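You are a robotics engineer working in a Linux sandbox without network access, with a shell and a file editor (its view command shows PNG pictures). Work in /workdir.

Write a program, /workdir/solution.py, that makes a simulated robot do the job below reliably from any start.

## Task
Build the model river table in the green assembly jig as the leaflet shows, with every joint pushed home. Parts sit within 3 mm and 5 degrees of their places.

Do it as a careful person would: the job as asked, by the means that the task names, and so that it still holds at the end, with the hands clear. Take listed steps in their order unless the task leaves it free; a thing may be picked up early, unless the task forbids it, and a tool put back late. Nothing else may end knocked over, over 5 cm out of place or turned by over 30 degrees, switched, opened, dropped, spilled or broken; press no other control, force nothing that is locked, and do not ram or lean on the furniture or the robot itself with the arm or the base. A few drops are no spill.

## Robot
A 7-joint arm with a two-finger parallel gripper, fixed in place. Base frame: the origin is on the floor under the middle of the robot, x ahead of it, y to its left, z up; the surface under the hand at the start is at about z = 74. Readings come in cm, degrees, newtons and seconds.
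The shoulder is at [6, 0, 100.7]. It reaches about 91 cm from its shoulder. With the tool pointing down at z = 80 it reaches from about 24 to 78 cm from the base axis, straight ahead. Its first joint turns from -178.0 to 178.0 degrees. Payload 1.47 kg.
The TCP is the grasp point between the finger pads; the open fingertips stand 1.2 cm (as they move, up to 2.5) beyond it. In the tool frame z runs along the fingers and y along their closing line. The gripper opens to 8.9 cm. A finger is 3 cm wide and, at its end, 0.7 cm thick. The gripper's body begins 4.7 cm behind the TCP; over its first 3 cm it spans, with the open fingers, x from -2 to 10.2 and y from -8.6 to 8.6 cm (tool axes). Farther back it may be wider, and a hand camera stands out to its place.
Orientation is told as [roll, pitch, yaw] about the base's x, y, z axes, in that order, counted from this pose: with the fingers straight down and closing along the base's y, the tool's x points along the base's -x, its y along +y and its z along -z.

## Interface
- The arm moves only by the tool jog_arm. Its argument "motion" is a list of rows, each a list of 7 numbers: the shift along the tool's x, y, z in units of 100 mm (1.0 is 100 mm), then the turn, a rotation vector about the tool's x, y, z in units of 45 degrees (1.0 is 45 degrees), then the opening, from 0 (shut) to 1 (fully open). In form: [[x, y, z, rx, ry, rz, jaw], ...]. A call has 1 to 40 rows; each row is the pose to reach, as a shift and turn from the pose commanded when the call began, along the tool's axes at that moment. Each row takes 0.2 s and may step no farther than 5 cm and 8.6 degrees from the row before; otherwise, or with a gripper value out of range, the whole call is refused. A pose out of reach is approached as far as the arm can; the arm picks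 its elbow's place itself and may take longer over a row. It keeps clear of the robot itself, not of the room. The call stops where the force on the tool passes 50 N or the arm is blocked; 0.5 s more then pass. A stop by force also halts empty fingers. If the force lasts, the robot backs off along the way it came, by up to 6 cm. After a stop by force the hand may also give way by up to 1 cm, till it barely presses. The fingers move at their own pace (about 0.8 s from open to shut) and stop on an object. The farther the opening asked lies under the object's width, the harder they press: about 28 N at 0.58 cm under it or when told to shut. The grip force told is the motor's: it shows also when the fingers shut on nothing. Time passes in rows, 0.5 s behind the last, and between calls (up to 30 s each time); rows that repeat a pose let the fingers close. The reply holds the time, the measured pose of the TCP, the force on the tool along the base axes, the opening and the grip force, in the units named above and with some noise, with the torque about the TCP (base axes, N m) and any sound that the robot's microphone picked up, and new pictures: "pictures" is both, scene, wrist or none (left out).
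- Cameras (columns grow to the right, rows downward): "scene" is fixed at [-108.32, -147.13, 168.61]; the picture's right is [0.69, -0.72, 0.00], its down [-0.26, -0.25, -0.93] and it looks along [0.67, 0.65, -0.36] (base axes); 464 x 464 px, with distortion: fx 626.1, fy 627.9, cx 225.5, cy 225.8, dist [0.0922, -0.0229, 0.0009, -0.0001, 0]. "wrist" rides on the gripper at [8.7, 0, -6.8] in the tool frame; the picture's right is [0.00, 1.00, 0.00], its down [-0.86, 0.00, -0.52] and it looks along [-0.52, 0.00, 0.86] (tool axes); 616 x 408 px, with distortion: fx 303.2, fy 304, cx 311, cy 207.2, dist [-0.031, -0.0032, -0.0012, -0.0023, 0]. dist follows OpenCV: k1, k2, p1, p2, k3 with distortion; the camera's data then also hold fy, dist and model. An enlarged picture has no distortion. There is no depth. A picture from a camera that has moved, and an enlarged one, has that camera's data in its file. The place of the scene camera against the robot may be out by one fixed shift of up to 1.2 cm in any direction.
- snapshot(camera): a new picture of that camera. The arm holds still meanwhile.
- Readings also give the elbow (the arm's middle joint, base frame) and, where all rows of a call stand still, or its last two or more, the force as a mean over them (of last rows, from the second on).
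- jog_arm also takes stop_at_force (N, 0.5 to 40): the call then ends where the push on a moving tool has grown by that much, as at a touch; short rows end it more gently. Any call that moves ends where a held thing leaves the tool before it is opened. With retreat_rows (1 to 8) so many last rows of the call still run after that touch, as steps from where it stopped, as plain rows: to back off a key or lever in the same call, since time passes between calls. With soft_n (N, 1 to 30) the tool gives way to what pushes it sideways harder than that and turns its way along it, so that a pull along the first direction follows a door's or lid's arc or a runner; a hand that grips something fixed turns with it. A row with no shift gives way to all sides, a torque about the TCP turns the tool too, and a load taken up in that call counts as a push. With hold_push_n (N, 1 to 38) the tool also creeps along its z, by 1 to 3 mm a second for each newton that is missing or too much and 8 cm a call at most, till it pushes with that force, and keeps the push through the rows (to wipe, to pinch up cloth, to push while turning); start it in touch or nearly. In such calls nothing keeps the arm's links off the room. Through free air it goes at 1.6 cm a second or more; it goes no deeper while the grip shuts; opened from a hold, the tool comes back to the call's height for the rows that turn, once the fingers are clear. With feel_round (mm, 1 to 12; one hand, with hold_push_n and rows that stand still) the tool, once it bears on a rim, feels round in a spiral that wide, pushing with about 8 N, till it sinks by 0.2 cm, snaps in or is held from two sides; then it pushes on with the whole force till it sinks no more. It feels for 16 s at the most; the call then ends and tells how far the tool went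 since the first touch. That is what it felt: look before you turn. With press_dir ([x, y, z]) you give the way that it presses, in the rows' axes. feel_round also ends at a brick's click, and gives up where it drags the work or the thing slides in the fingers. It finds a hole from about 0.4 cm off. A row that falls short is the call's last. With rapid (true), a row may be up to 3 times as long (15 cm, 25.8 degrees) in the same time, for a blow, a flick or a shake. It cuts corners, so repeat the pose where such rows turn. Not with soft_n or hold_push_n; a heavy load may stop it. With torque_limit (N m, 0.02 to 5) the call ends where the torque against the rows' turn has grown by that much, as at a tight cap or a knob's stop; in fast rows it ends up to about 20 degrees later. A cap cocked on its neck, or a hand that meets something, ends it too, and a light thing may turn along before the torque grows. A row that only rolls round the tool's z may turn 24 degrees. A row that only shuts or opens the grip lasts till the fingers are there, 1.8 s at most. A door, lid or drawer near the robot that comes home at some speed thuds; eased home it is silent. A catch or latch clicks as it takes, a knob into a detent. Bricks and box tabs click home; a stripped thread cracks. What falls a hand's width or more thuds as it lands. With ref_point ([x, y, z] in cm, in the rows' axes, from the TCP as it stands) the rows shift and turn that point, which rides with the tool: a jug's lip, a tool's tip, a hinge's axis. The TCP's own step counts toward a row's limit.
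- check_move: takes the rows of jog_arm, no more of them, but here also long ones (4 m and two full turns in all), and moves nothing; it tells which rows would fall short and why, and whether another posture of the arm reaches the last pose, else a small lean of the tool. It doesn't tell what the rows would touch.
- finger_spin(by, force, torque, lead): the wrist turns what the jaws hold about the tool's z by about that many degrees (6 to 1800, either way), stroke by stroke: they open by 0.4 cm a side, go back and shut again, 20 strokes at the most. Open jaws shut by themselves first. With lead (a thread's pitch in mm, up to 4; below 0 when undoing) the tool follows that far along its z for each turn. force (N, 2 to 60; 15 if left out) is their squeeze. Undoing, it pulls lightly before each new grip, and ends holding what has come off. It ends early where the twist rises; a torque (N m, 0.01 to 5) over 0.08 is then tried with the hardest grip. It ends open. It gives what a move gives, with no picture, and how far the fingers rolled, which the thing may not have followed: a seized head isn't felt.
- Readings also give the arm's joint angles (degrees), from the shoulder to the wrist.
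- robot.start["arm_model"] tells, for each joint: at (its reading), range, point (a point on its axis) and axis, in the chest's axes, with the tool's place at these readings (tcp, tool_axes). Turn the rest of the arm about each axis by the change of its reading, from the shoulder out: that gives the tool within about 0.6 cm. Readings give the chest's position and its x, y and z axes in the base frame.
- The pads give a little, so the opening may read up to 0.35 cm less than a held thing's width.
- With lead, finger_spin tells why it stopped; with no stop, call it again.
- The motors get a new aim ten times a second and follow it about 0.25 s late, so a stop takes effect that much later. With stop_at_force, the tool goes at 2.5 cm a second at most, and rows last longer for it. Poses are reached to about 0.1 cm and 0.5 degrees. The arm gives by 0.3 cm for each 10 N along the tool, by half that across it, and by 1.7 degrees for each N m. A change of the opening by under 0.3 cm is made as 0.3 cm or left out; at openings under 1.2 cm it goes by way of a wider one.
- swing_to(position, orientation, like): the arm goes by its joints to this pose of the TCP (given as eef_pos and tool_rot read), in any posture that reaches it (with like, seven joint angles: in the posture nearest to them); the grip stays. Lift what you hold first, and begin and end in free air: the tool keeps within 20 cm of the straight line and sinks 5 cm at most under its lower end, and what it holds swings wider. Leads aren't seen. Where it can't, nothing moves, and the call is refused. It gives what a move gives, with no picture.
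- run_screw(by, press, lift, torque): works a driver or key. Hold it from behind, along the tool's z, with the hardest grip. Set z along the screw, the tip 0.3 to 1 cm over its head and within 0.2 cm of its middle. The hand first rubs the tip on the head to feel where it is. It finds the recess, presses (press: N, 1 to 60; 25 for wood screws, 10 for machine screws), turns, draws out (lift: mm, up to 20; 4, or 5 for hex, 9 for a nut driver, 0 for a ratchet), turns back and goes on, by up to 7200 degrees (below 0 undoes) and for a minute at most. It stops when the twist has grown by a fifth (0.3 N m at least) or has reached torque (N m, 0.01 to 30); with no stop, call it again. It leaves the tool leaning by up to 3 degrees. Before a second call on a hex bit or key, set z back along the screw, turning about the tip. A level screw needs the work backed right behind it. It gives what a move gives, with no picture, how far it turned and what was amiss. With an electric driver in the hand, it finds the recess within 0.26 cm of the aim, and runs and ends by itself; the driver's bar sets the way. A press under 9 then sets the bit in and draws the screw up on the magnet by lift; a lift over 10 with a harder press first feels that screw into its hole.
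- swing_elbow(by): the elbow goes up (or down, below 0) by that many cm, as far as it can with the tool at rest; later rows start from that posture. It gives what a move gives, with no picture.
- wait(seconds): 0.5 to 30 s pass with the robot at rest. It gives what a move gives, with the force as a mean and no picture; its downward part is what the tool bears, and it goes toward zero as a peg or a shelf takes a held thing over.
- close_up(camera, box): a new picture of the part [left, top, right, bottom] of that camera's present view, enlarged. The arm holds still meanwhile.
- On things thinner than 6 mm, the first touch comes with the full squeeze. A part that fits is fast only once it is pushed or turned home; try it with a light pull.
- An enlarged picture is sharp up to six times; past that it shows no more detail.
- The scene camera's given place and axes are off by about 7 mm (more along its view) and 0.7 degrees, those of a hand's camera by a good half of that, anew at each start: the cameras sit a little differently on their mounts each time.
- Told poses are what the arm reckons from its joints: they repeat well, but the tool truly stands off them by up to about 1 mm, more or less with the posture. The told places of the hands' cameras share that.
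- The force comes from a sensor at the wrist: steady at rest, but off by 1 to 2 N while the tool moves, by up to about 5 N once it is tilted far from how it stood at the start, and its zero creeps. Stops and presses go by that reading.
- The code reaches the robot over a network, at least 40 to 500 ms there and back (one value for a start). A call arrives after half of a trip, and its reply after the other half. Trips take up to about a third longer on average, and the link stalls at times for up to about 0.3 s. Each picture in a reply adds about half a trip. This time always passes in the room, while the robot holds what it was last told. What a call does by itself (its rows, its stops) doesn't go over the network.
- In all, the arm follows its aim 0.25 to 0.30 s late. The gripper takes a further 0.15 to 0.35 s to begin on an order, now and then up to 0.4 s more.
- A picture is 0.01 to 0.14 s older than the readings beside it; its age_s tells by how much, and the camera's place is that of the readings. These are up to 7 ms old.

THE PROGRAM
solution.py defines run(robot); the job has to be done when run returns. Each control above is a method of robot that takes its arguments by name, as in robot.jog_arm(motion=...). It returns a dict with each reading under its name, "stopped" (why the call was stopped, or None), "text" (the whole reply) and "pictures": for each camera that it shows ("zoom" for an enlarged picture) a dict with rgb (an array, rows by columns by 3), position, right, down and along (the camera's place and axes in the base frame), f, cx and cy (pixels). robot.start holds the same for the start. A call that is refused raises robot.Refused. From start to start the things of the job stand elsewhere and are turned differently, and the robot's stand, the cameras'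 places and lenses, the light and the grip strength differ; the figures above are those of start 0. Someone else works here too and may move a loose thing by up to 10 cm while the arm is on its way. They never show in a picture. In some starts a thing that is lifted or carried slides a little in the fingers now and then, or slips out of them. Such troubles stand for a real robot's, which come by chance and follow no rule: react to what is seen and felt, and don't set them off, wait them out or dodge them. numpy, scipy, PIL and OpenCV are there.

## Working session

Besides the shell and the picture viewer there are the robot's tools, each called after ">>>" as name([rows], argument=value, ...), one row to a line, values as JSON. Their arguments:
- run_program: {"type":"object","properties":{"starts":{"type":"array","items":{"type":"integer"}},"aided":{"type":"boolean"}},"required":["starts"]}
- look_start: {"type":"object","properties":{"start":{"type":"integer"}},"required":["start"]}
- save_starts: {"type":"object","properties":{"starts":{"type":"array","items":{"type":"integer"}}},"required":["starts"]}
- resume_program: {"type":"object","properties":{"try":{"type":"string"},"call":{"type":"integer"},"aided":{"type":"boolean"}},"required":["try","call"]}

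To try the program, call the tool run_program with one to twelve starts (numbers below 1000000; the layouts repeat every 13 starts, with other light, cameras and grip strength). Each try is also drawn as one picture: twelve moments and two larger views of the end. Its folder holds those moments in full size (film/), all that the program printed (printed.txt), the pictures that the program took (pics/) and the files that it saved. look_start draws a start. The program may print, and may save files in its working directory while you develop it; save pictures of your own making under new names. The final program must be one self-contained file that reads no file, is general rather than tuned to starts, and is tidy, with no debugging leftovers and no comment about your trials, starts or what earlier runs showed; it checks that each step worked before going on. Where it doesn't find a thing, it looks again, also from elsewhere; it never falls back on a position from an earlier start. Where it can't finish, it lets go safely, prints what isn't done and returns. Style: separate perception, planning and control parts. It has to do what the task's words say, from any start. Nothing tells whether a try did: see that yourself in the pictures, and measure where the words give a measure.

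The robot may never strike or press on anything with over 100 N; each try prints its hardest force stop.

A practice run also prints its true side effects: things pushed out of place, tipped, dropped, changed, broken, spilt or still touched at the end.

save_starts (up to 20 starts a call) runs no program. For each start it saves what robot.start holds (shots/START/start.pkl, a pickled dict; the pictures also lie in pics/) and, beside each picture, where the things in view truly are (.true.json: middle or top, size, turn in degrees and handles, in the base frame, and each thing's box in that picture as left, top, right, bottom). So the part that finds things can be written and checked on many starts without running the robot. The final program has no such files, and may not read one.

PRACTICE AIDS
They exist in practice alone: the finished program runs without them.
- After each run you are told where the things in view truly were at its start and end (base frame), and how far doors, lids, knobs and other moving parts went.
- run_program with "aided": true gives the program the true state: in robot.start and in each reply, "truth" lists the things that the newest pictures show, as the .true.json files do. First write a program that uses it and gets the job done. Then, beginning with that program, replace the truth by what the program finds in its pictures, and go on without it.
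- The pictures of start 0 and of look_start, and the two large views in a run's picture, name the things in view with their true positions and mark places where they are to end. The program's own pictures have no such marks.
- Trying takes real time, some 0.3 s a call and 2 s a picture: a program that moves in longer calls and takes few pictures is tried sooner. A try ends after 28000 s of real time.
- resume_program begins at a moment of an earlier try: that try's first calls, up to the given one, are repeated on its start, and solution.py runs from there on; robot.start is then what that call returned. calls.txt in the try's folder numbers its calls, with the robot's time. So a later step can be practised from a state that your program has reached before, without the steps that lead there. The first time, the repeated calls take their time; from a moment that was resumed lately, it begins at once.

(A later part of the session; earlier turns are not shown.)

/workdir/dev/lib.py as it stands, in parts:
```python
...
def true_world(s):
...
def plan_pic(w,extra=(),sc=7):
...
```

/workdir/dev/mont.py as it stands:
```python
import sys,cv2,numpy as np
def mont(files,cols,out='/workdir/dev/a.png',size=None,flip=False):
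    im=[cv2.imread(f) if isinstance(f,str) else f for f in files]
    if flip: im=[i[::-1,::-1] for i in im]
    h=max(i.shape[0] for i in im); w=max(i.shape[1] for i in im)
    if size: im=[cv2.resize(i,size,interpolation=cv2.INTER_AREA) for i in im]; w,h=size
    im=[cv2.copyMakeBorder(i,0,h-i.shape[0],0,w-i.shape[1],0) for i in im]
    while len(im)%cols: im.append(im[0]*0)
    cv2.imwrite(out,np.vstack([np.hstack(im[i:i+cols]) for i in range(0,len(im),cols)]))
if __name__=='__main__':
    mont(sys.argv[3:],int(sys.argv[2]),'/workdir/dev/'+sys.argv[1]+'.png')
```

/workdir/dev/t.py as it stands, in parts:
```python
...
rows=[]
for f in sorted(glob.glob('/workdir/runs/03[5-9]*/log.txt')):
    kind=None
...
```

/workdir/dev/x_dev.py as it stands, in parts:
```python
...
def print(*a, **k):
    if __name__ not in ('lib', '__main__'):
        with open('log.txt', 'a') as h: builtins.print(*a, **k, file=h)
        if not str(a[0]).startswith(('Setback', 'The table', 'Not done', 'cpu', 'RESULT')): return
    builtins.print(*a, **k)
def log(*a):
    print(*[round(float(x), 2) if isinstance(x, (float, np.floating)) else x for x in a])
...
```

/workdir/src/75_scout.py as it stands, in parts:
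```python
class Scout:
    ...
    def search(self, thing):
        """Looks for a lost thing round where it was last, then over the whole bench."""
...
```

View /workdir/dev/a.png

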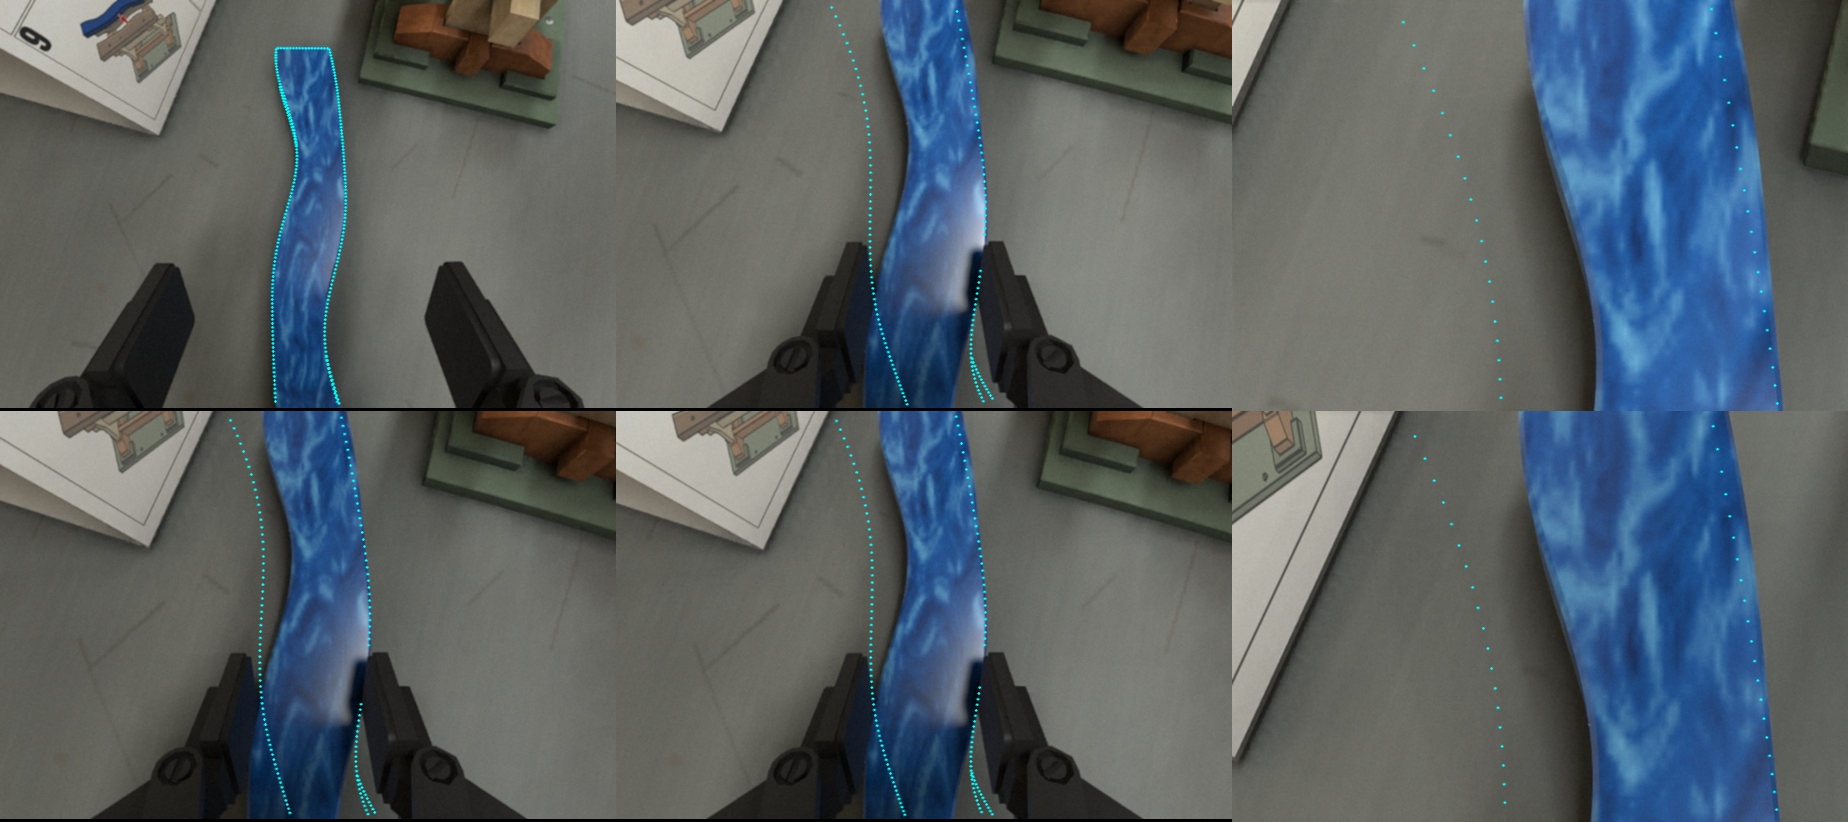

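```bash
cd /workdir && grep -n "step 6" runs/039_start39/log.txt; awk '/==== step 6/{n++} n==2' runs/039_start39/log.txt | head -45 | cut -c1-190; echo; for r in runs/03[5-9]*; do grep -H -A6 "^wedge down True" $r/log.txt | grep -m2 "wedge down True\|inspect wedge" | tr '\n' ' ' | sed 's#runs/##g; s#/log.txt##g' | cut -c1-230; echo; done
```

```text
122:==== step 6 wedge t 721.9
168:==== step 6 wedge t 1075.0
==== step 6 wedge t 1075.0
[k54] sight wedge [-0.06  0.17 -0.01  0.   -0.01 -1.09] 0.95 0.74
at grip wedge 0.0 2.3 True [ 0.   -0.    0.    0.2   0.11  0.08] 0.95 0.79 [ 0.07 -0.02 -0.06 -0.07 -0.35 -0.27]
shut 0.68 0.7 28.5 [-0.8, 0.3, 0.6]
[k55] hold [-0.07 -0.01  0.01  0.02 -0.47  0.02] 0.89 0.83
[k56] hold [-0. -0.  0.  0. -0.  0.] 0.93 0.86
trim [0.06 0.08 0.06 0.01]
wedge over -0.08 0 [  10.66    0.07    8.24   -4.86   -0.16 -179.74] [-0.8, 0.5, 0.6]
wedge down True [  10.65    0.06    5.3    -4.86   -0.16 -179.74] [-1.0, 0.9, 0.6]
doubt wedge [-0.07 -0.11 -0.58 -0.4   0.39 -2.13] 0.72 0.14 22.0 [0.07 0.02 0.03 0.42 1.72 1.55]
[k57] inspect wedge [ 0.05  0.11 -0.53  1.29 -0.33  0.15] 0.69 0.17 44.6 0.06
[c790]
[k58] inspect foot [ 0.08  0.04  0.01 -0.05 -0.12  0.1 ] 0.82 0.75 105.4 0.01
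[k59] inspect foot [-0.02  0.04 -0.03 -0.15  0.13  0.11] 0.82 0.75 108.0 0.01
[k60] inspect foot rail [ 0.02  0.07 -0.01  0.15 -0.07  0.02] 0.76 0.55 256.4 0.01
[k61] inspect leg [0.13 0.04 0.04 0.11 0.01 0.17] 0.65 0.58 226.8 0.01
[k62] inspect leg [-0.08  0.05 -0.01 -0.03  0.14 -0.  ] 0.68 0.59 221.4 0.01
[k63] inspect stretcher [0.15 0.05 0.02 0.66 0.   0.18] 0.66 0.47 259.0 0.01
[k64] inspect wedge [ 0.05  0.05 -0.47  0.49  0.14  0.71] 0.72 0.58 23.3 0.02
[c821]
==== step 7 wedge t 1205.1
[k65] sight wedge [ 0.02  0.07 -0.    0.5  -0.05 -1.67] 0.95 0.87
at grip wedge 0.0 2.3 True [-0.01 -0.01 -0.01  0.07  0.02 -0.03] 0.81 0.54 [ 0.01 -0.07  0.   -0.77  0.05 -0.24]
shut 0.73 0.7 27.3 [-1.1, 0.3, 0.7]
[k66] hold [ 0.04 -0.01 -0.05  0.    0.47  0.01] 1.0 0.97
[k67] hold [-0.01 -0.01 -0.    0.02 -0.01  0.02] 0.8 0.79
trim [0.04 0.02]
wedge over -0.08 0 [-10.58   0.03   8.28   0.44  -3.64   0.29] [-1.3, 0.2, 0.5]
stopped: stopped in row 21: the force on the tool changed by as much as was asked; the commanded pose now lies on the row's line, as far along as the tool got 0.31 0.0 [-1.3, 0.1, 1.0] 0.68
wedge down False [-10.56   0.09   5.56   0.44  -3.64   0.29] [-1.4, 0.2, 0.7]
[k68] hold [-0. -0. -0.  0. -0.  0.] 0.92 0.92
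trim [0.03 0.05 0.06 0.03 0.08 0.02]
wedge over -0.04 0 [-10.61   0.05   8.26   0.34  -3.34   0.38] [-1.3, 0.1, 0.5]
wedge down True [-10.65   0.01   5.23   0.34  -3.44   0.38] [-1.4, -0.3, 0.5]
doubt wedge [ 0.03 -0.08  0.5  -0.26 -0.11  0.4 ] 0.56 0.4 25.9 [0.03 0.03 0.03 0.81 0.9  1.05]
[k69] inspect wedge [-0.03  0.02  0.49  0.96  0.02  0.23] 0.66 0.37 55.6 0.02
pressed 0.49 -0.37 [-0.9, 0.1, 1.4]
[k70] inspect wedge [0.1  0.01 0.14 1.57 0.41 0.63] 0.49 0.3 24.2 0.04
[c909]
[k71] inspect foot [ 0.06  0.05 -0.02  0.13 -0.02  0.06] 0.8 0.7 108.6 0.01
[k72] inspect foot [-0.04  0.06 -0.07  0.1   0.18 -0.27] 0.8 0.64 87.4 0.02
[k73] inspect foot rail [ 0.01  0.09 -0.02  0.55 -0.17  0.01] 0.72 0.5 240.8 0.01
[k74] inspect leg [ 0.01  0.06  0.02  0.12 -0.22  0.34] 0.67 0.6 223.8 0.01
[k75] inspect leg [ 0.01  0.04 -0.02 -0.07  0.85  0.23] 0.67 0.57 246.2 0.01
[k76] inspect stretcher [0.04 0.05 0.01 0.24 0.04 0.14] 0.7 0.55 248.4 0.01





038_start26:wedge down True [  10.69    0.13    5.26   -5.67    0.31 -179.68] [0.4, -0.4, 0.7] 038_start26-[k48] inspect wedge [0.04 0.11 0.54 0.76 0.66 0.4 ] 0.66 0.35 51.1 0.03 

038_start27:wedge down True [ 10.64   0.01   5.28   5.87   0.06 179.71] [-1.6, -0.1, 0.3] 038_start27-[k48] inspect wedge [-0.01  0.02  0.34  0.34  0.46 -0.5 ] 0.62 0.38 47.9 0.03 

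038_start28:wedge down True [  10.79    0.01    5.21   -5.24   -0.89 -179.81] [0.2, -0.1, -0.7] 038_start28-[k40] inspect wedge [ 0.04  0.04  0.24 -0.39 -0.63  0.12] 0.69 0.59 53.1 0.02 

038_start29:wedge down True [ 10.61  -0.07   5.29   5.42  -0.73 179.73] [-0.7, 1.1, -0.7] 038_start29-[k37] inspect wedge [ 0.   -0.08  0.39  0.58  0.51  0.27] 0.68 0.52 53.3 0.03 

038_start30:wedge down True [  10.55   -0.01    5.27   -5.44    0.23 -179.66] [0.6, 0.4, -0.3] 038_start30-[k42] inspect wedge [-0.1  -0.03  0.26  0.46 -0.41 -0.32] 0.65 0.44 44.1 0.03 


038_start32:wedge down True [  10.57    0.12    5.3    -5.14    0.66 -179.79] [0.1, 0.8, -0.3] 038_start32-[k36] inspect wedge [-0.01  0.11  0.57  0.57  0.02  0.42] 0.66 0.46 54.3 0.02 

038_start33:wedge down True [ 10.58  -0.04   5.25   4.64  -0.36 179.86] [-0.1, -0.6, -0.1] 038_start33-[k42] inspect wedge [-0.14 -0.04  0.55  0.57 -1.94 -1.25] 0.66 0.49 54.0 0.02 

038_start35:wedge down True [  10.61    0.12    5.26   -5.24   -0.66 -179.76] [-0.2, 0.5, 0.5] 038_start35-[k38] inspect wedge [-0.21  0.15  0.56 -0.31 -1.62  0.26] 0.66 0.54 48.6 0.03 

038_start36:wedge down True [  10.62    0.03    5.24   -4.97    0.34 -179.59] [0.1, -0.1, 0.1] 038_start36-[k37] inspect wedge [-0.06 -0.04  0.4   0.39  0.35  0.32] 0.65 0.51 48.2 0.03 

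038_start37:wedge down True [  10.59    0.17    5.3    -6.3    -0.27 -179.66] [-0.1, -0.2, 0.2] 038_start37-[k45] inspect wedge [-0.24  0.17  0.57  0.02 -1.38  0.53] 0.64 0.42 46.5 0.03 

038_start38:wedge down True [  10.59   -0.01    5.22   -5.81   -0.33 -179.63] [-0.2, -0.7, 0.6] 038_start38-[k37] inspect wedge [ 0.02 -0.03  0.53  0.08  1.15  0.11] 0.75 0.52 50.6 0.03 

039_start31:wedge down True [ 10.63   0.11   5.25   4.63  -0.36 179.82] [0.2, 0.4, 0.0] 039_start31-[k69] inspect wedge [ 0.06  0.17 -0.23  1.27  0.42 -1.96] 0.73 0.36 23.1 0.05 

039_start37:wedge down True [  10.67    0.1     5.26   -5.55    0.22 -179.83] [-0.4, -0.3, -0.1] 039_start37-[k59] inspect wedge [-0.14  0.08  0.39  0.53 -0.69 -0.22] 0.61 0.49 47.0 0.03 

039_start39:wedge down True [  10.65    0.06    5.3    -4.86   -0.16 -179.74] [-1.0, 0.9, 0.6] 039_start39-[k57] inspect wedge [ 0.05  0.11 -0.53  1.29 -0.33  0.15] 0.69 0.17 44.6 0.06 

039_start40:wedge down True [  10.62    0.1     5.28   -4.52    0.18 -179.64] [0.4, -0.4, -0.4] 039_start40-[k48] inspect wedge [ 0.05  0.11 -0.44  1.05 -0.54 -0.52] 0.73 0.32 43.2 0.06 

039_start41:wedge down True [  10.62    0.07    5.25   -5.34   -0.08 -179.81] [-0.2, 0.6, -0.5] 039_start41-[k46] inspect wedge [ 0.01  0.04  0.36 -0.04  0.7   0.19] 0.75 0.52 48.8 0.03 

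039_start42:wedge down True [  10.58   -0.      5.25   -5.45    0.22 -179.77] [-0.4, 0.9, 0.1] 039_start42-[k47] inspect wedge [ 0.03 -0.03  0.3   0.1   0.8   0.36] 0.73 0.54 54.2 0.02 

039_start43:wedge down True [  10.57   -0.04    5.23   -5.61    0.61 -179.86] [0.7, 0.0, -0.1] 039_start43-[k56] inspect wedge [ 0.01 -0.06  0.46  0.43  0.72 -0.42] 0.68 0.48 46.8 0.03 

039_start45:wedge down True [10.57  0.13  5.28 -0.55  3.49  0.24] [-0.2, -0.2, 0.3] 039_start45-[k55] inspect wedge [-0.22  0.11  0.48 -0.26 -1.29  0.24] 0.65 0.48 52.5 0.03 

039_start46:wedge down True [ 10.58  -0.07   5.31   4.87  -0.08 179.69] [-0.2, 0.6, 1.1] 039_start46-[k104] inspect wedge [-0.01 -0.13  0.32  0.13 -0.45 -1.03] 0.75 0.61 46.0 0.03 


039_start48:wedge down True [  10.66    0.08    5.28   -5.36    0.37 -179.84] [0.7, -0.7, 0.4] 039_start48-[k35] inspect wedge [ 0.01  0.1   0.06  1.58  0.01 -2.37] 0.65 0.3 23.3 0.05 

039_start49:wedge down True [  10.61    0.04    5.33   -5.38   -0.44 -179.59] [0.3, -0.1, 0.8] 039_start49-[k44] inspect wedge [ 0.01  0.03  0.43 -0.05 -0.43  0.34] 0.71 0.37 49.6 0.03 
grep: runs/035_start21/log.txt: No such file or directory
grep: runs/035_start22/log.txt: No such file or directory
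grep: runs/036_start22/log.txt: No such file or directory
grep: runs/037_start18/log.txt: No such file or directory
```

```bash
cd /workdir && cat > dev/t.py <<'E'
import glob,re,sys
for f in sorted(glob.glob(f'/workdir/runs/{sys.argv[1]}*/log.txt')):
    out='';want=False
    for l in open(f):
        if l.startswith('wedge over'): o=l.split()[2:4]
        if l.startswith('wedge down'):
            v=[float(x) for x in re.search(r'\[(.*?)\]',l)[1].split()]
            out+=f" ({o[0]},{o[1]}){abs(v[0]):.2f}{'S' if v[2]>7 else 'n' if 'False' in l else 'T'}"
            want='True' in l
        if want and 'inspect wedge' in l:
            out+=' => '+re.search(r'wedge \[(.*?)\]',l)[1].split()[2]+' |';want=False
    print(f[14:-8],out)
E
python3 dev/t.py '03[89]'; ls runs/039_start40 | grep -v pkl; grep -i "wedge" runs/039_start40/*.txt | grep -v "log.txt" | cut -c1-300 | head
```

```text
038_start26  (-0.08,0)10.61S (-0.04,0)10.66S (-0.01,0.05)10.66n (0.03,0.05)10.72S (0.03,-0.05)10.69T => 0.54 | (-0.08,0)10.64S (-0.04,0)10.68S (-0.01,0.05)10.68S (0.03,-0.05)10.70T => 0.14 |
038_start27  (-0.08,0)10.56n (-0.04,0)10.64T => 0.34 | (-0.08,0)10.66S (-0.04,0)10.69S (-0.01,0.05)10.71S (0.03,-0.05)10.65T => 0.38 |
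038_start28  (-0.08,0)10.60n (-0.04,0)10.66n (-0.01,0)10.69n (0.03,0)10.68n (0.06,0)10.69n (0.1,0)10.71n (0.13,0)10.79T => 0.24 | (-0.08,0)10.57T => 0.57 |
038_start29  (-0.08,0)10.61T => 0.39 | (-0.08,0)10.54S (-0.04,0)10.64T => -0.06 |
038_start30  (-0.08,0)10.55T => 0.26 | (-0.08,0)10.56n (-0.04,0)10.60n (-0.01,0)10.65n (0.03,0)10.66T => 0.56 |
038_start31 
038_start32  (-0.08,0)10.57T => 0.57 | (-0.08,0)10.60T => 0.61 |
038_start33  (-0.08,0)10.58T => 0.55 | (-0.08,0)10.63T => 0.48 |
038_start35  (-0.08,0)10.61T => 0.56 | (-0.08,0)10.54S (-0.04,0)10.64n (-0.01,0)10.64T => 0.58 |
038_start36  (-0.08,0)10.61n (-0.04,0)10.62T => 0.4 | (-0.08,0)10.58n (-0.04,0)10.63S (-0.01,0)10.64T => 0.44 |
038_start37  (-0.08,0)10.59T => 0.57 |
038_start38  (-0.08,0)10.59T => 0.53 | (-0.08,0)10.56T => 0.55 |
039_start31  (-0.08,0)10.63T => -0.23 | (-0.08,0)10.57n (-0.04,0)10.57T => 0.47 |
039_start37  (-0.08,0)10.61n (-0.04,0)10.60n (-0.01,0)10.67T => 0.39 | (-0.08,0)10.62T => 0.23 |
039_start39  (-0.08,0)10.65T => -0.53 | (-0.08,0)10.56n (-0.04,0)10.65T => 0.49 |
039_start40  (-0.08,0)10.62T => -0.44 | (-0.08,0)10.52T => 0.52 |
039_start41  (-0.08,0)10.62T => 0.36 | (-0.08,0)10.60T => 0.47 |
039_start42  (-0.08,0)10.58T => 0.3 | (-0.08,0)10.58T => 0.51 |
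039_start43  (-0.08,0)10.57T => 0.46 |
039_start45  (-0.08,0)10.57T => 0.48 |
039_start46  (-0.08,0)10.58T => 0.32 | (-0.08,0)10.57T => 0.5 |
039_start47 
039_start48  (-0.08,0)10.59n (-0.04,0)10.66T => 0.06 | (-0.08,0)10.54T => 0.34 |
039_start49  (-0.08,0)10.61T => 0.43 | (-0.08,0)10.40n (-0.04,0)10.48n (-0.01,0)10.53T => 0.41 |
calls.txt
film
film.png
log.txt
pics
printed.txt
solution.py
runs/039_start40/printed.txt:RESULT DROPPED wedge at [ 56.03 -29.91  93.79]
runs/039_start40/printed.txt:Setback: the wedge slipped out of the fingers.
```

```bash
cd /workdir && grep -n "slotted block\|Setback\|DROP\|====" runs/039_start45/log.txt | cut -c1-170 | head -70; grep -h "found" -B3 runs/03[89]*/log.txt | grep -A1 "search slotted" | cut -c1-150
```

```text
11:identified slotted block [68.12 24.61 75.  ] 0.51 0.67 0.65
23:identified slotted block [68.14 25.16 75.  ] 0.53 0.69 0.67
26:==== step 0 foot t 143.3
29:Setback: the fingers missed the foot.
35:loose slotted block 0.84 0.72 283.8 0.34
40:==== step 0 foot t 277.1
52:==== step 1 foot t 351.2
63:==== step 2 foot rail t 425.6
74:==== step 4 leg t 508.6
79:RESULT DROPPED leg at [62.28 29.53 84.32]
81:Setback: the leg slipped out of the fingers.
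83:loose slotted block 0.05 0.02 303.9 0.55
84:[k18] search slotted block 6 [np.float32(0.87)] [0.32 0.26 0.16 0.15 0.14 0.05]
92:[k21] search slotted block 6 [np.float32(0.82)] [0.77 0.77 0.77 0.76 0.76 0.38 0.38 0.35]
99:==== step 4 leg t 838.6
115:Setback: the hand can't get at the leg.
117:loose slotted block 0.79 0.68 464.7 0.06
123:==== step 3 leg t 1055.5
140:==== step 5 stretcher t 1157.5
158:Setback: the hand can't get at the wedge.
160:loose slotted block 0.86 0.8 458.4 0.06
165:==== step 6 wedge t 1432.8
189:Setback: the hand can't get at the wedge.
191:loose slotted block 0.84 0.75 466.5 0.03
195:==== step 7 wedge t 1789.6
200:RESULT DROPPED wedge at [46.46 49.34 93.53]
201:Setback: the wedge slipped out of the fingers.
204:loose slotted block 0.85 0.78 400.8 0.03
216:==== relocate wedge t 1988.1
221:Setback: the fingers missed the wedge.
224:loose slotted block 0.83 0.67 306.6 0.02
228:==== relocate wedge t 2144.4
235:Setback: the wedge is not held well.
238:loose slotted block 0.85 0.71 326.7 0.02
242:==== drag wedge [ 1.99 -0.21] [ 0.  0. -1.] t 2294.0
248:loose slotted block 0.88 0.81 351.3 0.03
252:Setback: the hand can't get at the wedge.
[k18] search slotted block 6 [np.float32(0.87)] [0.32 0.26 0.16 0.15 0.14 0.05]
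[k19] search leg 6 [np.float32(0.95)] [0.65 0.65 0.34 0.18 0.17 0.17 0.17 0.16]
--
[k21] search slotted block 6 [np.float32(0.82)] [0.77 0.77 0.77 0.76 0.76 0.38 0.38 0.35]
[k22] found [ 62.12  40.85  74.77 177.31  31.01  -0.12] [-0. -0. -1.] 0.85 0.59
```

```bash
cd /workdir/dev && cat plansim.py dropsim.py slips.py; python3 - <<'E'
from lib import *
ims=[]
for s in range(13):
    w,pl=true_world(s); im=plan_pic(w,sc=4)
    ims.append(im)
mont(ims,5)
E
```

```text
# planning-only simulation of the job
from lib import *
import traceback
VERB=False
def log(*a):
    if VERB and (str(a[0]).startswith('====') or a[0] in('spot','clasp')): print('  ',*a)
def keep(*a): pass
def checkpoint(j): pass
import lib
lib.log=log; lib.keep=keep; lib.checkpoint=checkpoint
class FArm(Arm):
    def __init__(s,k): s.kinematics=k; s.aim=shift(45,-10,110)@turn(z=90)@FINGERS_DOWN; s.opening=FULL_GAP; s.reading={'time_s':0,'gripper_force':0,'contact_force':0}; s.w=0; s.bad=0
    pose=property(lambda s:s.aim)
    gap=property(lambda s:max(s.opening,s.w))
    def send(s,poses,**o):
        for p in poses[-1:]:
            if s.kinematics.posture(p) is None: s.bad+=1; print('   UNREACHABLE',twist_of(p))
        s.aim=poses[-1]; return True
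    def swing(s,g): s.aim=g; return True
    def raise_elbow(s,a): return True
class FEye:
    def look(s): return None
    def photograph(s,*a,**k): return []
class FHand(Hand):
    def measure_hold(s): return True
    def take(s,thing,grip,opening): s.arm.w=0; so=s.arm.set_opening; s.arm.set_opening=lambda g:(setattr(s.arm,'w',grip.width if g==0 else 0),so(g)); Hand.take(s,thing,grip,opening); del s.arm.set_opening
    def drag(s,thing,tool,way):
        s.arm.set_opening(0); s.travel(shift(z=1.5)@tool); s.arm.aim=shift(z=3)@way@tool; thing.pose=way@thing.pose
        f=squared(thing.kind,thing.pose,2,30)
        if f is not None and thing.kind.shape.boxes.at(f).gap_to(Boxes.joined(x.boxes for x in s.world.others(thing)))>0: thing.pose=f
        s.drags=getattr(s,'drags',0)+1
    def release(s): s.arm.w=0; return Hand.release(s)
    def start_wedge(s,step,seat):
        Hand.start_wedge(s,step,seat); return True
def okfit(thing,*a,**k): return Fit(thing.pose if thing.seat is None else thing.seat,1,1,100,np.zeros(6))
lib.refit=okfit; lib.fit_loose=okfit; lib.fit_in_place=okfit
class FScout(Scout):
    def search(s,thing): thing.lost=False
    def measure_lean(s,shots):
        w=s.world
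        w.set_lean((-4 if w.fitted(WALNUT)[0].step.seat[1,3]>0 else 4) if len(w.fitted(WALNUT))==1 else 0)
def job(s):
    w,pl=true_world(s); j=Job.__new__(Job); j.world=w; j.planner=pl; j.hand=FHand(FArm(pl.kinematics),FEye(),pl); j.scout=FScout(j.hand); j.review_due=False; j.SETBACKS=1
    return j
if __name__=='__main__':
    for s in map(int,sys.argv[1:]):
        t=time.time(); j=job(s); r=j.build()
        print(s,r,[(x.kind.name,x.moves) for x in j.world.things if x.moves],round(time.time()-t),flush=True)
from plansim import *
import plansim
def trial(seed,verb=False):
    rng=np.random.default_rng(seed); s=int(rng.choice([0,1,2,6,7,8,9,11,3,10])); k=int(rng.integers(13))
    j=job(s); w=j.world
    for step in w.steps[:k]:
        t=w.loose(step.kind)[0]; t.step=step; t.seat=t.pose=w.seats(step)[0]
    if k==11: w.set_lean(-4)
    kind=w.steps[k].kind; t=w.loose(kind)[0]
    atts=[turn(x=90),turn(x=-90)]+([turn(x=180),turn()] if kind not in(LEG,WEDGE) else [])
    if kind in (WALNUT,RIVER): atts=[turn(x=180),turn()]
    if kind is BEARER: atts=[turn(x=90),turn(x=-90),turn()]
    a=int(rng.integers(len(atts))); start=t.middle
    while True:
        u=rng.random(); p=start*(1-u)+w.jig.middle*u+rng.normal(size=3)*4
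        pose=on_bench(kind,turn(z=rng.random()*360)@atts[a],p)
        for lift in (0,0.9):
            b=kind.shape.boxes.at(shift(z=lift)@pose)
            if b.gap_to(Boxes.joined(x.boxes for x in w.others(t)))>-0.02: break
        else: continue
        break
    t.pose=shift(z=lift)@pose; p0=t.pose
    plansim.VERB=verb; t0=time.time(); ok=True; n=len(w.open_steps())
    try:
        while t.seat is None and j.advance(): pass
    except Trouble as e: ok=str(e)
    print(seed,'lay',s,'k',k,kind.name,'up',p0[2,:3].round(),'gap',round(kind.shape.boxes.at(p0).gap_to(w.jig.boxes,30),1),ok,'moves',t.moves,'drags',getattr(j.hand,'drags',0),[(x.kind.name,x.moves) for x in w.things if x.moves and x is not t],round(time.time()-t0),flush=True)
    return j,t,p0
if __name__=='__main__':
    for seed in range(int(sys.argv[1]),int(sys.argv[2])): trial(seed,len(sys.argv)>3)
import re,sys,glob
for f in sorted(glob.glob('/workdir/runs/0[3-9]*/log.txt')):
    run=f.split('/')[-2]
    if len(sys.argv)>1 and run<sys.argv[1]: continue
    cur='';n=0;takes=0;ev=[]
    for l in open(f):
        if l.startswith('===='): cur=' '.join(l.split()[1:-2]);n=0
        if l.startswith('shut'): takes+=1
        m=re.search(r'hold \[([^\]]*)\]',l)
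        if m:
            n+=1;v=[float(x) for x in m.group(1).split()]
            if max(map(abs,v[:3]))>0.28 or max(map(abs,v[3:]))>2.5: ev.append(f'   {cur} hold#{n} {v}')
        if 'left the tool' in l: ev.append(f'   {cur} after hold#{n}: LEFT {l.split(":")[1][11:18]} {l.split("one")[-1].strip()}')
    print(run,takes);print('\n'.join(ev))
```

View /workdir/dev/a.png

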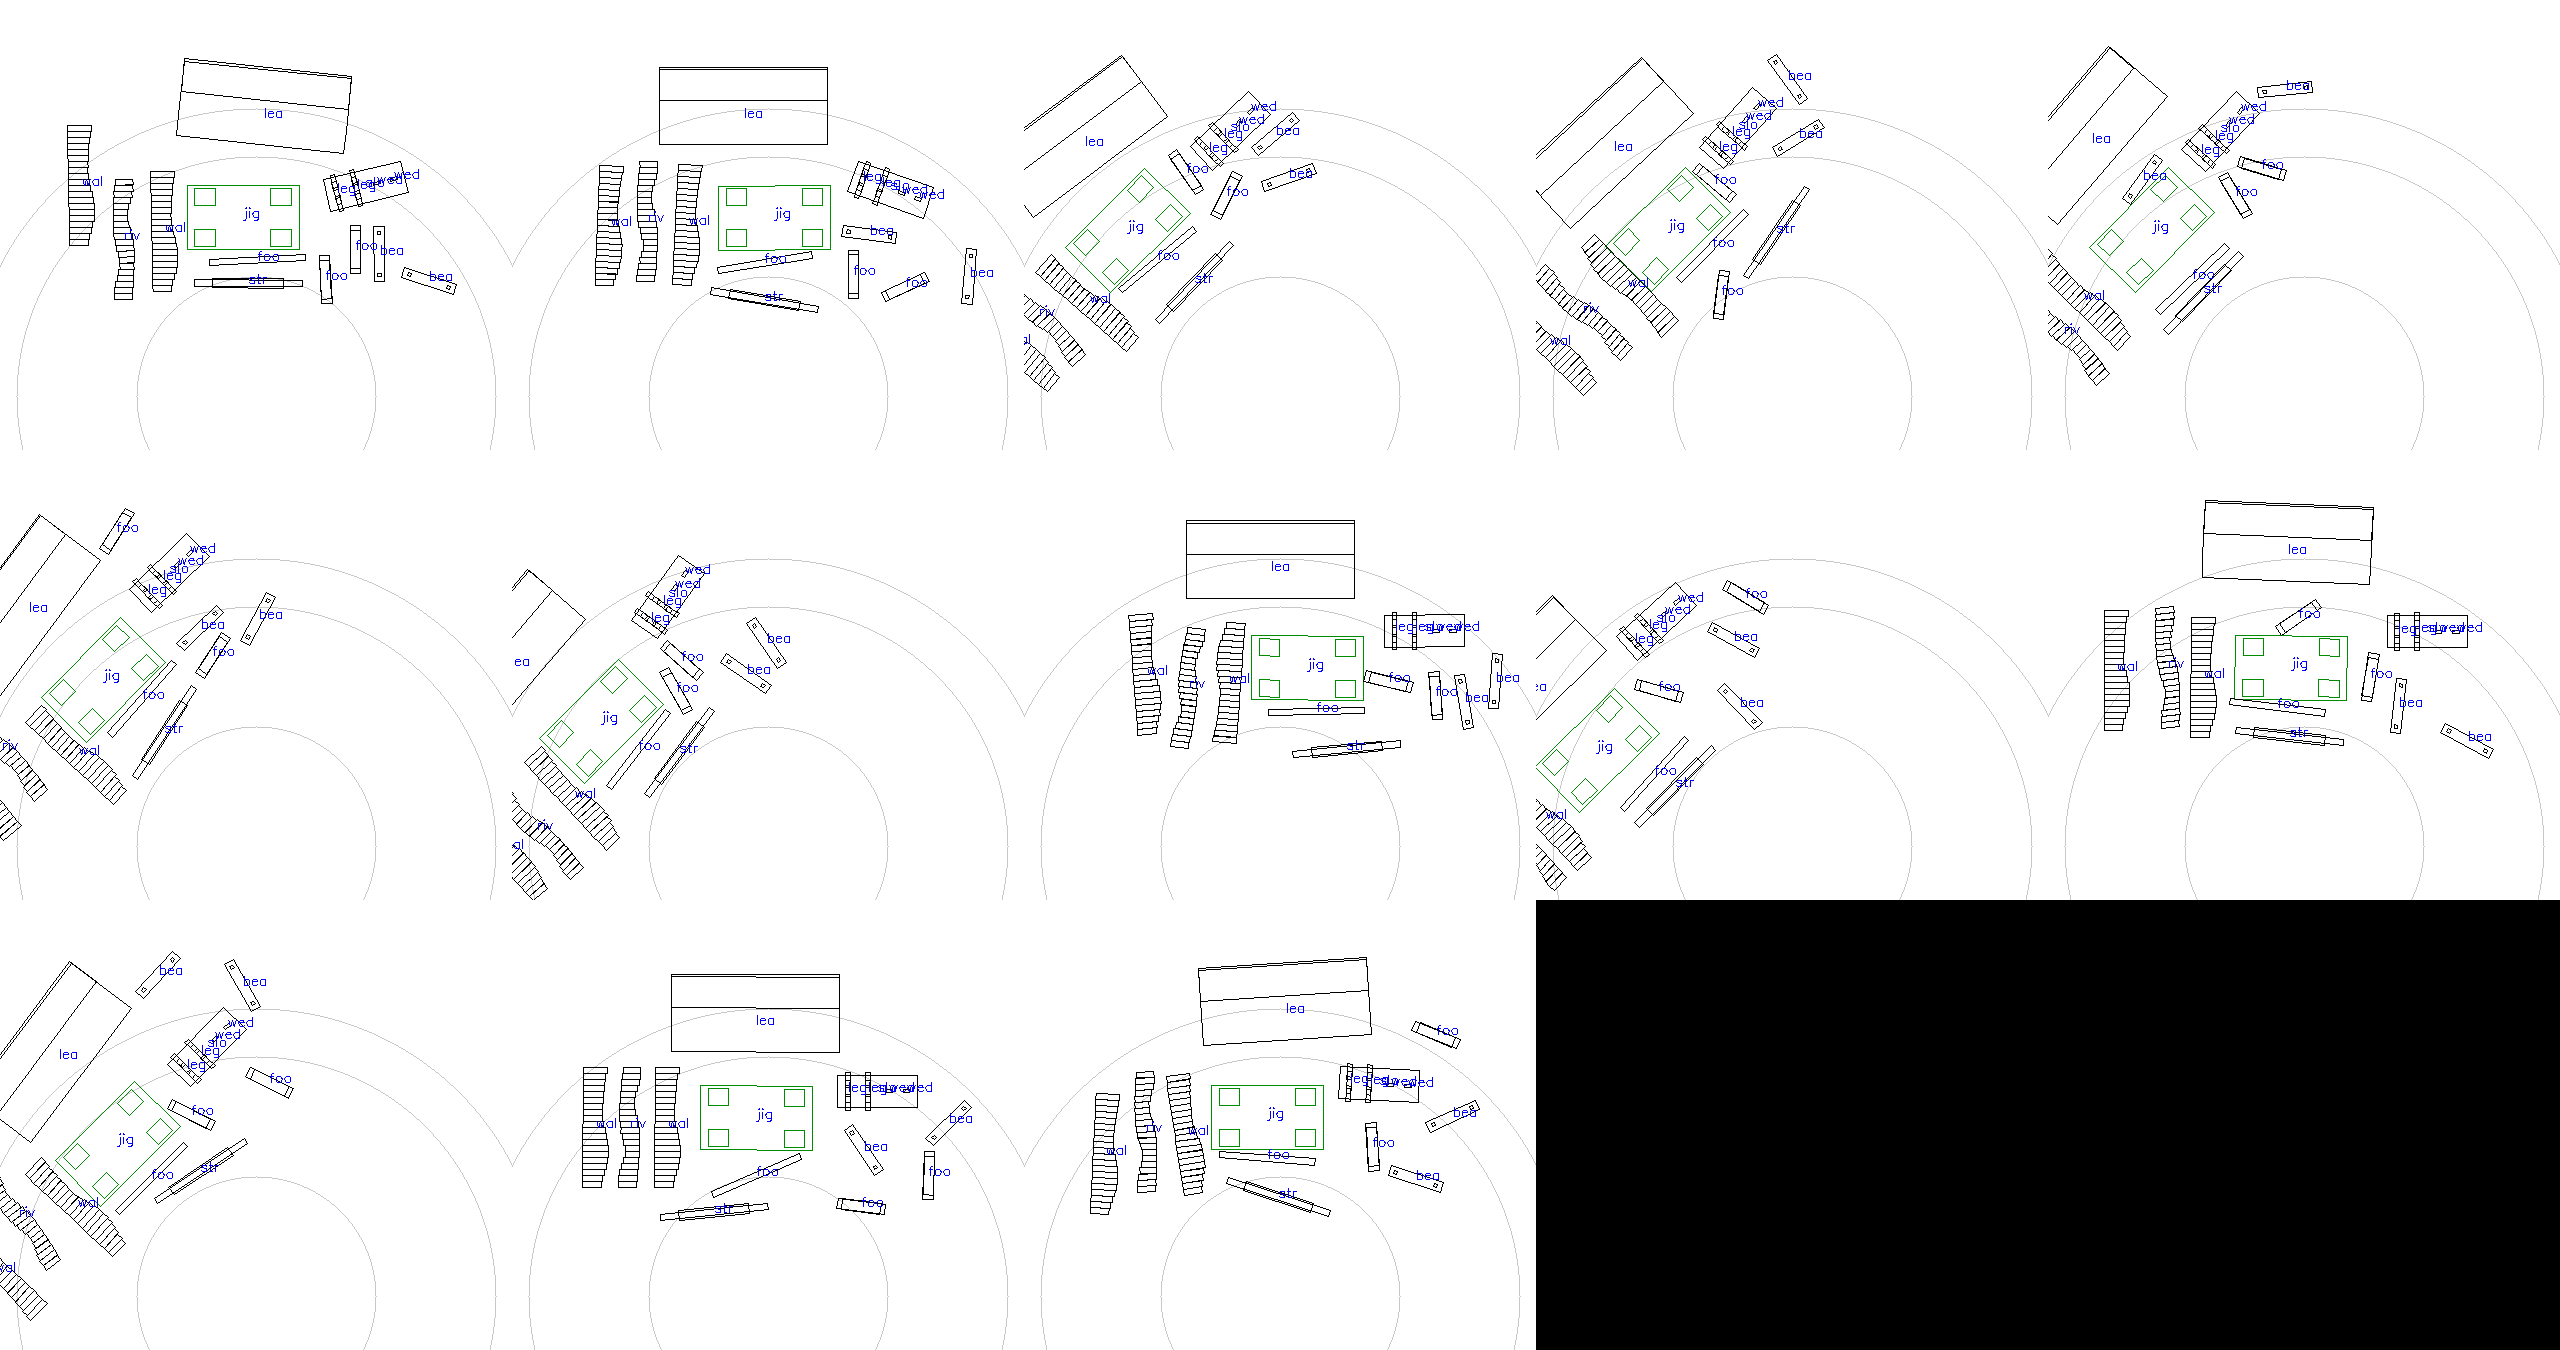

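```bash
cd /workdir && sed -n 74,100p runs/039_start45/log.txt | cut -c1-220; grep -n "" runs/039_start45/calls.txt | sed -n 345,385p | cut -c1-200; cat runs/039_start45/printed.txt | tail -12 | cut -c1-400
```

```text
==== step 4 leg t 508.6
[k16] sight leg [ 0.18  0.02 -0.01  0.17 -0.66 -0.01] 0.81 0.73
at grip leg 0.0 2.8 True [ 0.01  0.01 -0.   -0.09 -0.21 -0.08] 0.74 0.4 [ 0.01  0.01  0.03  0.06 -0.03  0.01]
shut 1.2 1.2 25.5 [0.3, -0.7, 0.3]
[k17] hold [-0.02  0.   -0.03 -0.13  0.09 -0.19] 0.72 0.41
RESULT DROPPED leg at [62.28 29.53 84.32]
stopped: stopped in row 11: the held thing left the tool; the commanded pose is now the measured one 4.56 20.21 [0.2, -0.6, 0.7] 0.0
Setback: the leg slipped out of the fingers.
[c322]
loose slotted block 0.05 0.02 303.9 0.55
[k18] search slotted block 6 [np.float32(0.87)] [0.32 0.26 0.16 0.15 0.14 0.05]
[k19] search leg 6 [np.float32(0.95)] [0.65 0.65 0.34 0.18 0.17 0.17 0.17 0.16]
[k20] found [ 55.11  38.33  80.32   0.02   0.1  109.75] [-0.  0.  1.] 0.74 0.53
[c374]
loose leg 0.63 0.41 479.8 0.1
loose leg 0.05 0.01 564.6 0.11
loose wedge 0.07 0.02 116.3 0.47
loose wedge 0.03 0.01 117.0 0.33
[k21] search slotted block 6 [np.float32(0.82)] [0.77 0.77 0.77 0.76 0.76 0.38 0.38 0.35]
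[k22] found [ 62.12  40.85  74.77 177.31  31.01  -0.12] [-0. -0. -1.] 0.85 0.59
[c434]
[k23] inspect foot [-0.03 -0.06 -0.04 -0.09  0.01 -0.09] 0.81 0.74 331.4 0.01
[k24] inspect foot [-0.04 -0.04 -0.04 -0.04 -0.14  0.09] 0.81 0.66 365.0 0.01
[k25] inspect foot rail [-0.05 -0.09 -0.05 -0.   -0.04 -0.09] 0.81 0.63 475.4 0.01
[c464]
==== step 4 leg t 838.6
[k26] sight leg [ 0.13 -0.02 -0.01 -0.19 -0.57 -0.03] 0.73 0.66
345:345 600.0 s jog_arm
346:346 601.3 s swing_to
347:347 602.4 s jog_arm
348:348 603.9 s jog_arm
349:349 607.2 s jog_arm
350:350 608.5 s swing_to
351:351 609.6 s jog_arm
352:352 611.1 s jog_arm
353:353 637.4 s jog_arm
354:354 640.9 s jog_arm
355:355 644.4 s jog_arm
356:356 646.8 s jog_arm
357:357 648.0 s swing_to
358:358 649.1 s jog_arm
359:359 650.6 s jog_arm
360:360 651.2 s close_up
361:361 651.8 s close_up
362:362 655.5 s jog_arm
363:363 656.8 s jog_arm
364:364 658.1 s swing_to
365:365 659.3 s jog_arm
366:366 660.8 s jog_arm
367:367 661.4 s close_up
368:368 661.9 s close_up
369:369 665.8 s jog_arm
370:370 668.5 s jog_arm
371:371 669.7 s swing_to
372:372 670.9 s jog_arm
373:373 672.4 s jog_arm
374:374 672.9 s close_up
375:375 678.8 s jog_arm
376:376 681.5 s jog_arm
377:377 682.9 s swing_to
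378:378 684.0 s jog_arm
379:379 685.5 s jog_arm
380:380 688.6 s jog_arm
381:381 689.8 s jog_arm
382:382 691.3 s jog_arm
383:383 694.4 s jog_arm
384:384 696.5 s swing_to
385:385 697.6 s jog_arm
RESULT DROPPED leg at [62.28 29.53 84.32]
Setback: the leg slipped out of the fingers.
Setback: the hand can't get at the leg.
Setback: the hand can't get at the wedge.
Setback: the hand can't get at the wedge.
RESULT DROPPED wedge at [46.46 49.34 93.53]
Setback: the wedge slipped out of the fingers.
Setback: the fingers missed the wedge.
Setback: the wedge is not held well.
Setback: the hand can't get at the wedge.
Not done: fitting a wedge, fitting a bearer, fitting a bearer, fitting a walnut half, fitting a walnut half, fitting a river
cpu 306 MB 367
```

```bash
cd /workdir/dev && python3 slips.py 038 | cut -c1-140; grep -n "step 5" -A8 ../runs/039_start47/log.txt | cut -c1-200; head -30 ../runs/039_start47/log.txt | grep "stretcher\|calib"; ls ../runs/039_start47/film
```

```text
038_start26 17
   step 4 leg hold#1 [-0.07, 0.07, 2.06, -0.5, -0.54, 0.03]
   step 8 bearer after hold#1: LEFT  row 13 0.03 0.19 [0.2, -0.6, 0.2] 0.0
   step 9 bearer after hold#1: LEFT  row 9 0.08 0.18 [0.4, -0.5, -0.1] 0.0
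   step 11 walnut half hold#2 [-0.42, 0.01, 0.2, -0.44, 3.65, 0.58]
   step 12 river after hold#1: LEFT  row 9 4.02 36.81 [0.7, -0.5, 0.1] 1.73
   step 12 river after hold#1: LEFT  row 10 2.19 19.14 [1.0, -0.5, 0.7] 3.23
038_start27 13

038_start28 13

038_start29 14

038_start30 17
   relocate bearer after hold#0: LEFT  row 1 0.04 0.23 [0.5, -0.3, -0.3] 2.6
   step 11 walnut half after hold#0: LEFT  row 1 0.03 0.18 [0.1, -0.2, 0.1] 3.44
   step 11 walnut half hold#1 [-0.0, -0.12, 2.13, 0.07, -0.01, 2.03]
038_start31 1

038_start32 13
   step 1 foot after hold#1: LEFT  row 1 0.05 0.22 [0.0, 0.0, -0.1] 0.0
038_start33 14
   step 0 foot after hold#1: LEFT  row 5 5.62 62.23 [0.2, -0.4, 0.0] 0.0
   step 10 walnut half hold#2 [-0.45, 0.02, 0.26, -0.05, 3.94, 0.05]
038_start35 13

038_start36 15

038_start37 14
   step 4 leg hold#2 [-0.01, -0.01, 0.56, -0.08, 0.05, 0.15]
   relocate wedge hold#1 [-0.36, -0.02, 0.14, 0.12, -2.2, -0.27]
   relocate wedge hold#1 [0.2, -0.05, -0.3, -0.06, 1.92, -0.15]
   relocate wedge hold#1 [0.1, 0.09, -0.44, 0.09, 2.5, 0.07]
   relocate wedge hold#1 [0.19, 0.07, -0.32, 0.12, 1.77, 0.14]
038_start38 14

039_start31 22
   relocate foot hold#1 [0.35, -0.12, 0.09, -0.02, 0.17, 0.25]
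   relocate leg hold#1 [-0.22, 0.28, 0.17, -1.35, -1.73, 3.33]
   relocate wedge hold#1 [-0.76, 0.01, 0.57, -0.06, 4.1, 0.31]
039_start37 17
   step 2 foot rail after hold#1: LEFT  row 4 6.64 70.23 [0.2, -0.1, -0.2] 0.0
   step 4 leg hold#1 [-0.05, -0.01, 1.18, 0.07, -0.64, 0.1]
   step 6 wedge hold#2 [-0.0, 0.0, 0.31, -0.01, -0.0, -0.02]
   step 11 walnut half hold#2 [-0.36, 0.0, 0.22, -0.42, 3.09, 0.34]
039_start39 18

039_start40 16
   step 10 walnut half hold#2 [-0.54, 0.03, 0.33, -0.02, 3.92, 0.07]
   step 12 river hold#2 [0.01, -0.01, 0.63, -0.1, 0.15, 3.18]
039_start41 18

039_start42 20
   step 6 wedge after hold#1: LEFT  row 6 5.34 52.16 [-0.4, 0.8, 0.0] 0.0
   step 10 walnut half hold#2 [0.53, -0.02, 0.2, 0.02, -3.67, 0.22]
039_start43 16
   step 3 leg hold#2 [0.02, -0.01, 0.68, 0.03, 0.06, 0.13]
   relocate wedge hold#1 [-0.2, -0.02, 0.48, 0.04, -4.1, -0.07]
   relocate wedge hold#1 [-0.19, -0.02, 0.46, 0.1, -4.1, -0.41]
   relocate wedge hold#1 [-0.26, -0.04, 0.47, 0.01, -4.15, 0.35]
   relocate wedge after hold#1: LEFT  row 4 3.27 28.42 [0.0, 0.1, -0.3] 0.0
039_start45 11
   step 4 leg after hold#1: LEFT  row 11 4.56 20.21 [0.2, -0.6, 0.7] 0.0
   relocate wedge hold#1 [-0.29, 0.01, 0.52, 0.06, -2.6, -0.16]
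039_start46 21
   step 1 foot after hold#1: LEFT  row 5 13.48 61.27 [-0.8, -0.5, -0.1] 0.0
   step 4 leg hold#4 [-0.08, -0.04, -0.01, 0.45, 27.19, -0.23]
   step 4 leg hold#5 [0.11, 0.0, 0.77, -0.2, -2.86, 2.22]
   step 4 leg hold#6 [0.47, 0.12, -0.05, -0.84, -19.19, 3.78]
   step 3 leg hold#3 [-0.07, 0.01, -0.24, 0.19, -11.7, -0.38]
   step 3 leg hold#4 [-0.03, -0.03, -0.38, 0.12, 0.02, -0.18]
   step 8 bearer hold#2 [0.01, -0.01, 0.43, 0.0, 0.09, -0.03]
039_start47 6

039_start48 19
   step 3 leg hold#2 [0.06, -0.01, 0.33, 0.09, -0.16, -0.11]
   step 10 walnut half hold#2 [-0.67, 0.01, 0.6, -0.43, 6.71, 0.0]
   relocate river after hold#1: LEFT  row 13 0.04 0.27 [-0.8, -0.7, -0.2] 3.18
   relocate river hold#1 [0.63, 0.05, -0.28, 0.03, 29.95, 1.22]
   relocate river hold#1 [0.81, 0.14, 0.29, -0.01, 24.62, 2.56]
   relocate river hold#1 [0.76, 0.02, -0.22, 0.12, 28.22, 1.91]
039_start49 21
   step 3 leg hold#2 [-0.07, -0.01, 0.88, 0.01, -0.76, 0.37]
   relocate wedge hold#1 [-0.08, -0.01, 0.34, -0.02, -1.68, 0.18]
   step 12 river after hold#1: LEFT  row 4 9.02 74.82 [0.1, -1.0, 2.1] 2.92
83:==== step 5 stretcher t 425.8
84-[k21] sight stretcher [-0.06 -0.03 -0.03 -0.    0.01 -0.01] 0.94 0.61
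85-at grip stretcher 0.0 4.0 True [-0.01  0.02 -0.07  0.1  -0.11  0.13] 0.92 0.56 [-0.   -0.01 -0.05 -0.18  0.12  0.  ]
86-shut 2.41 2.4 28.0 [-0.2, -0.2, -0.2]
87-[k22] hold [-0.03  0.01  0.   -0.01  0.03  0.1 ] 0.97 0.81
88-RESULT DROPPED stretcher at [18.45 26.33 82.53]
89-Setback: the stretcher slipped out of the fingers.
90-[c360]
91-[k23] search stretcher 6 [np.float32(0.31)] [0.32 0.42 0.24 0.38 0.24 0.49 0.04 0.06]
identified stretcher [20.53 29.36 75.1 ] 0.55 0.72 0.24
calibration [-0.    0.    0.01 -0.01 -0.01  0.06] [4, 4, 4, 4, 3, 4, 4, 3] [-0.14  0.28  0.72  0.21  0.06 -0.  ] [ 30.05  48.81  74.89   0.05   0.01 -44.98] [0.   0.   0.01]
identified stretcher [20.9  29.39 75.1 ] 0.64 0.82 0.38
00_0s.png
01_66s.png
02_128s.png
03_203s.png
04_316s.png
05_486s.png
06_819s.png
07_1021s.png
08_1266s.png
09_1573s.png
10_1944s.png
11_2399s.png
```

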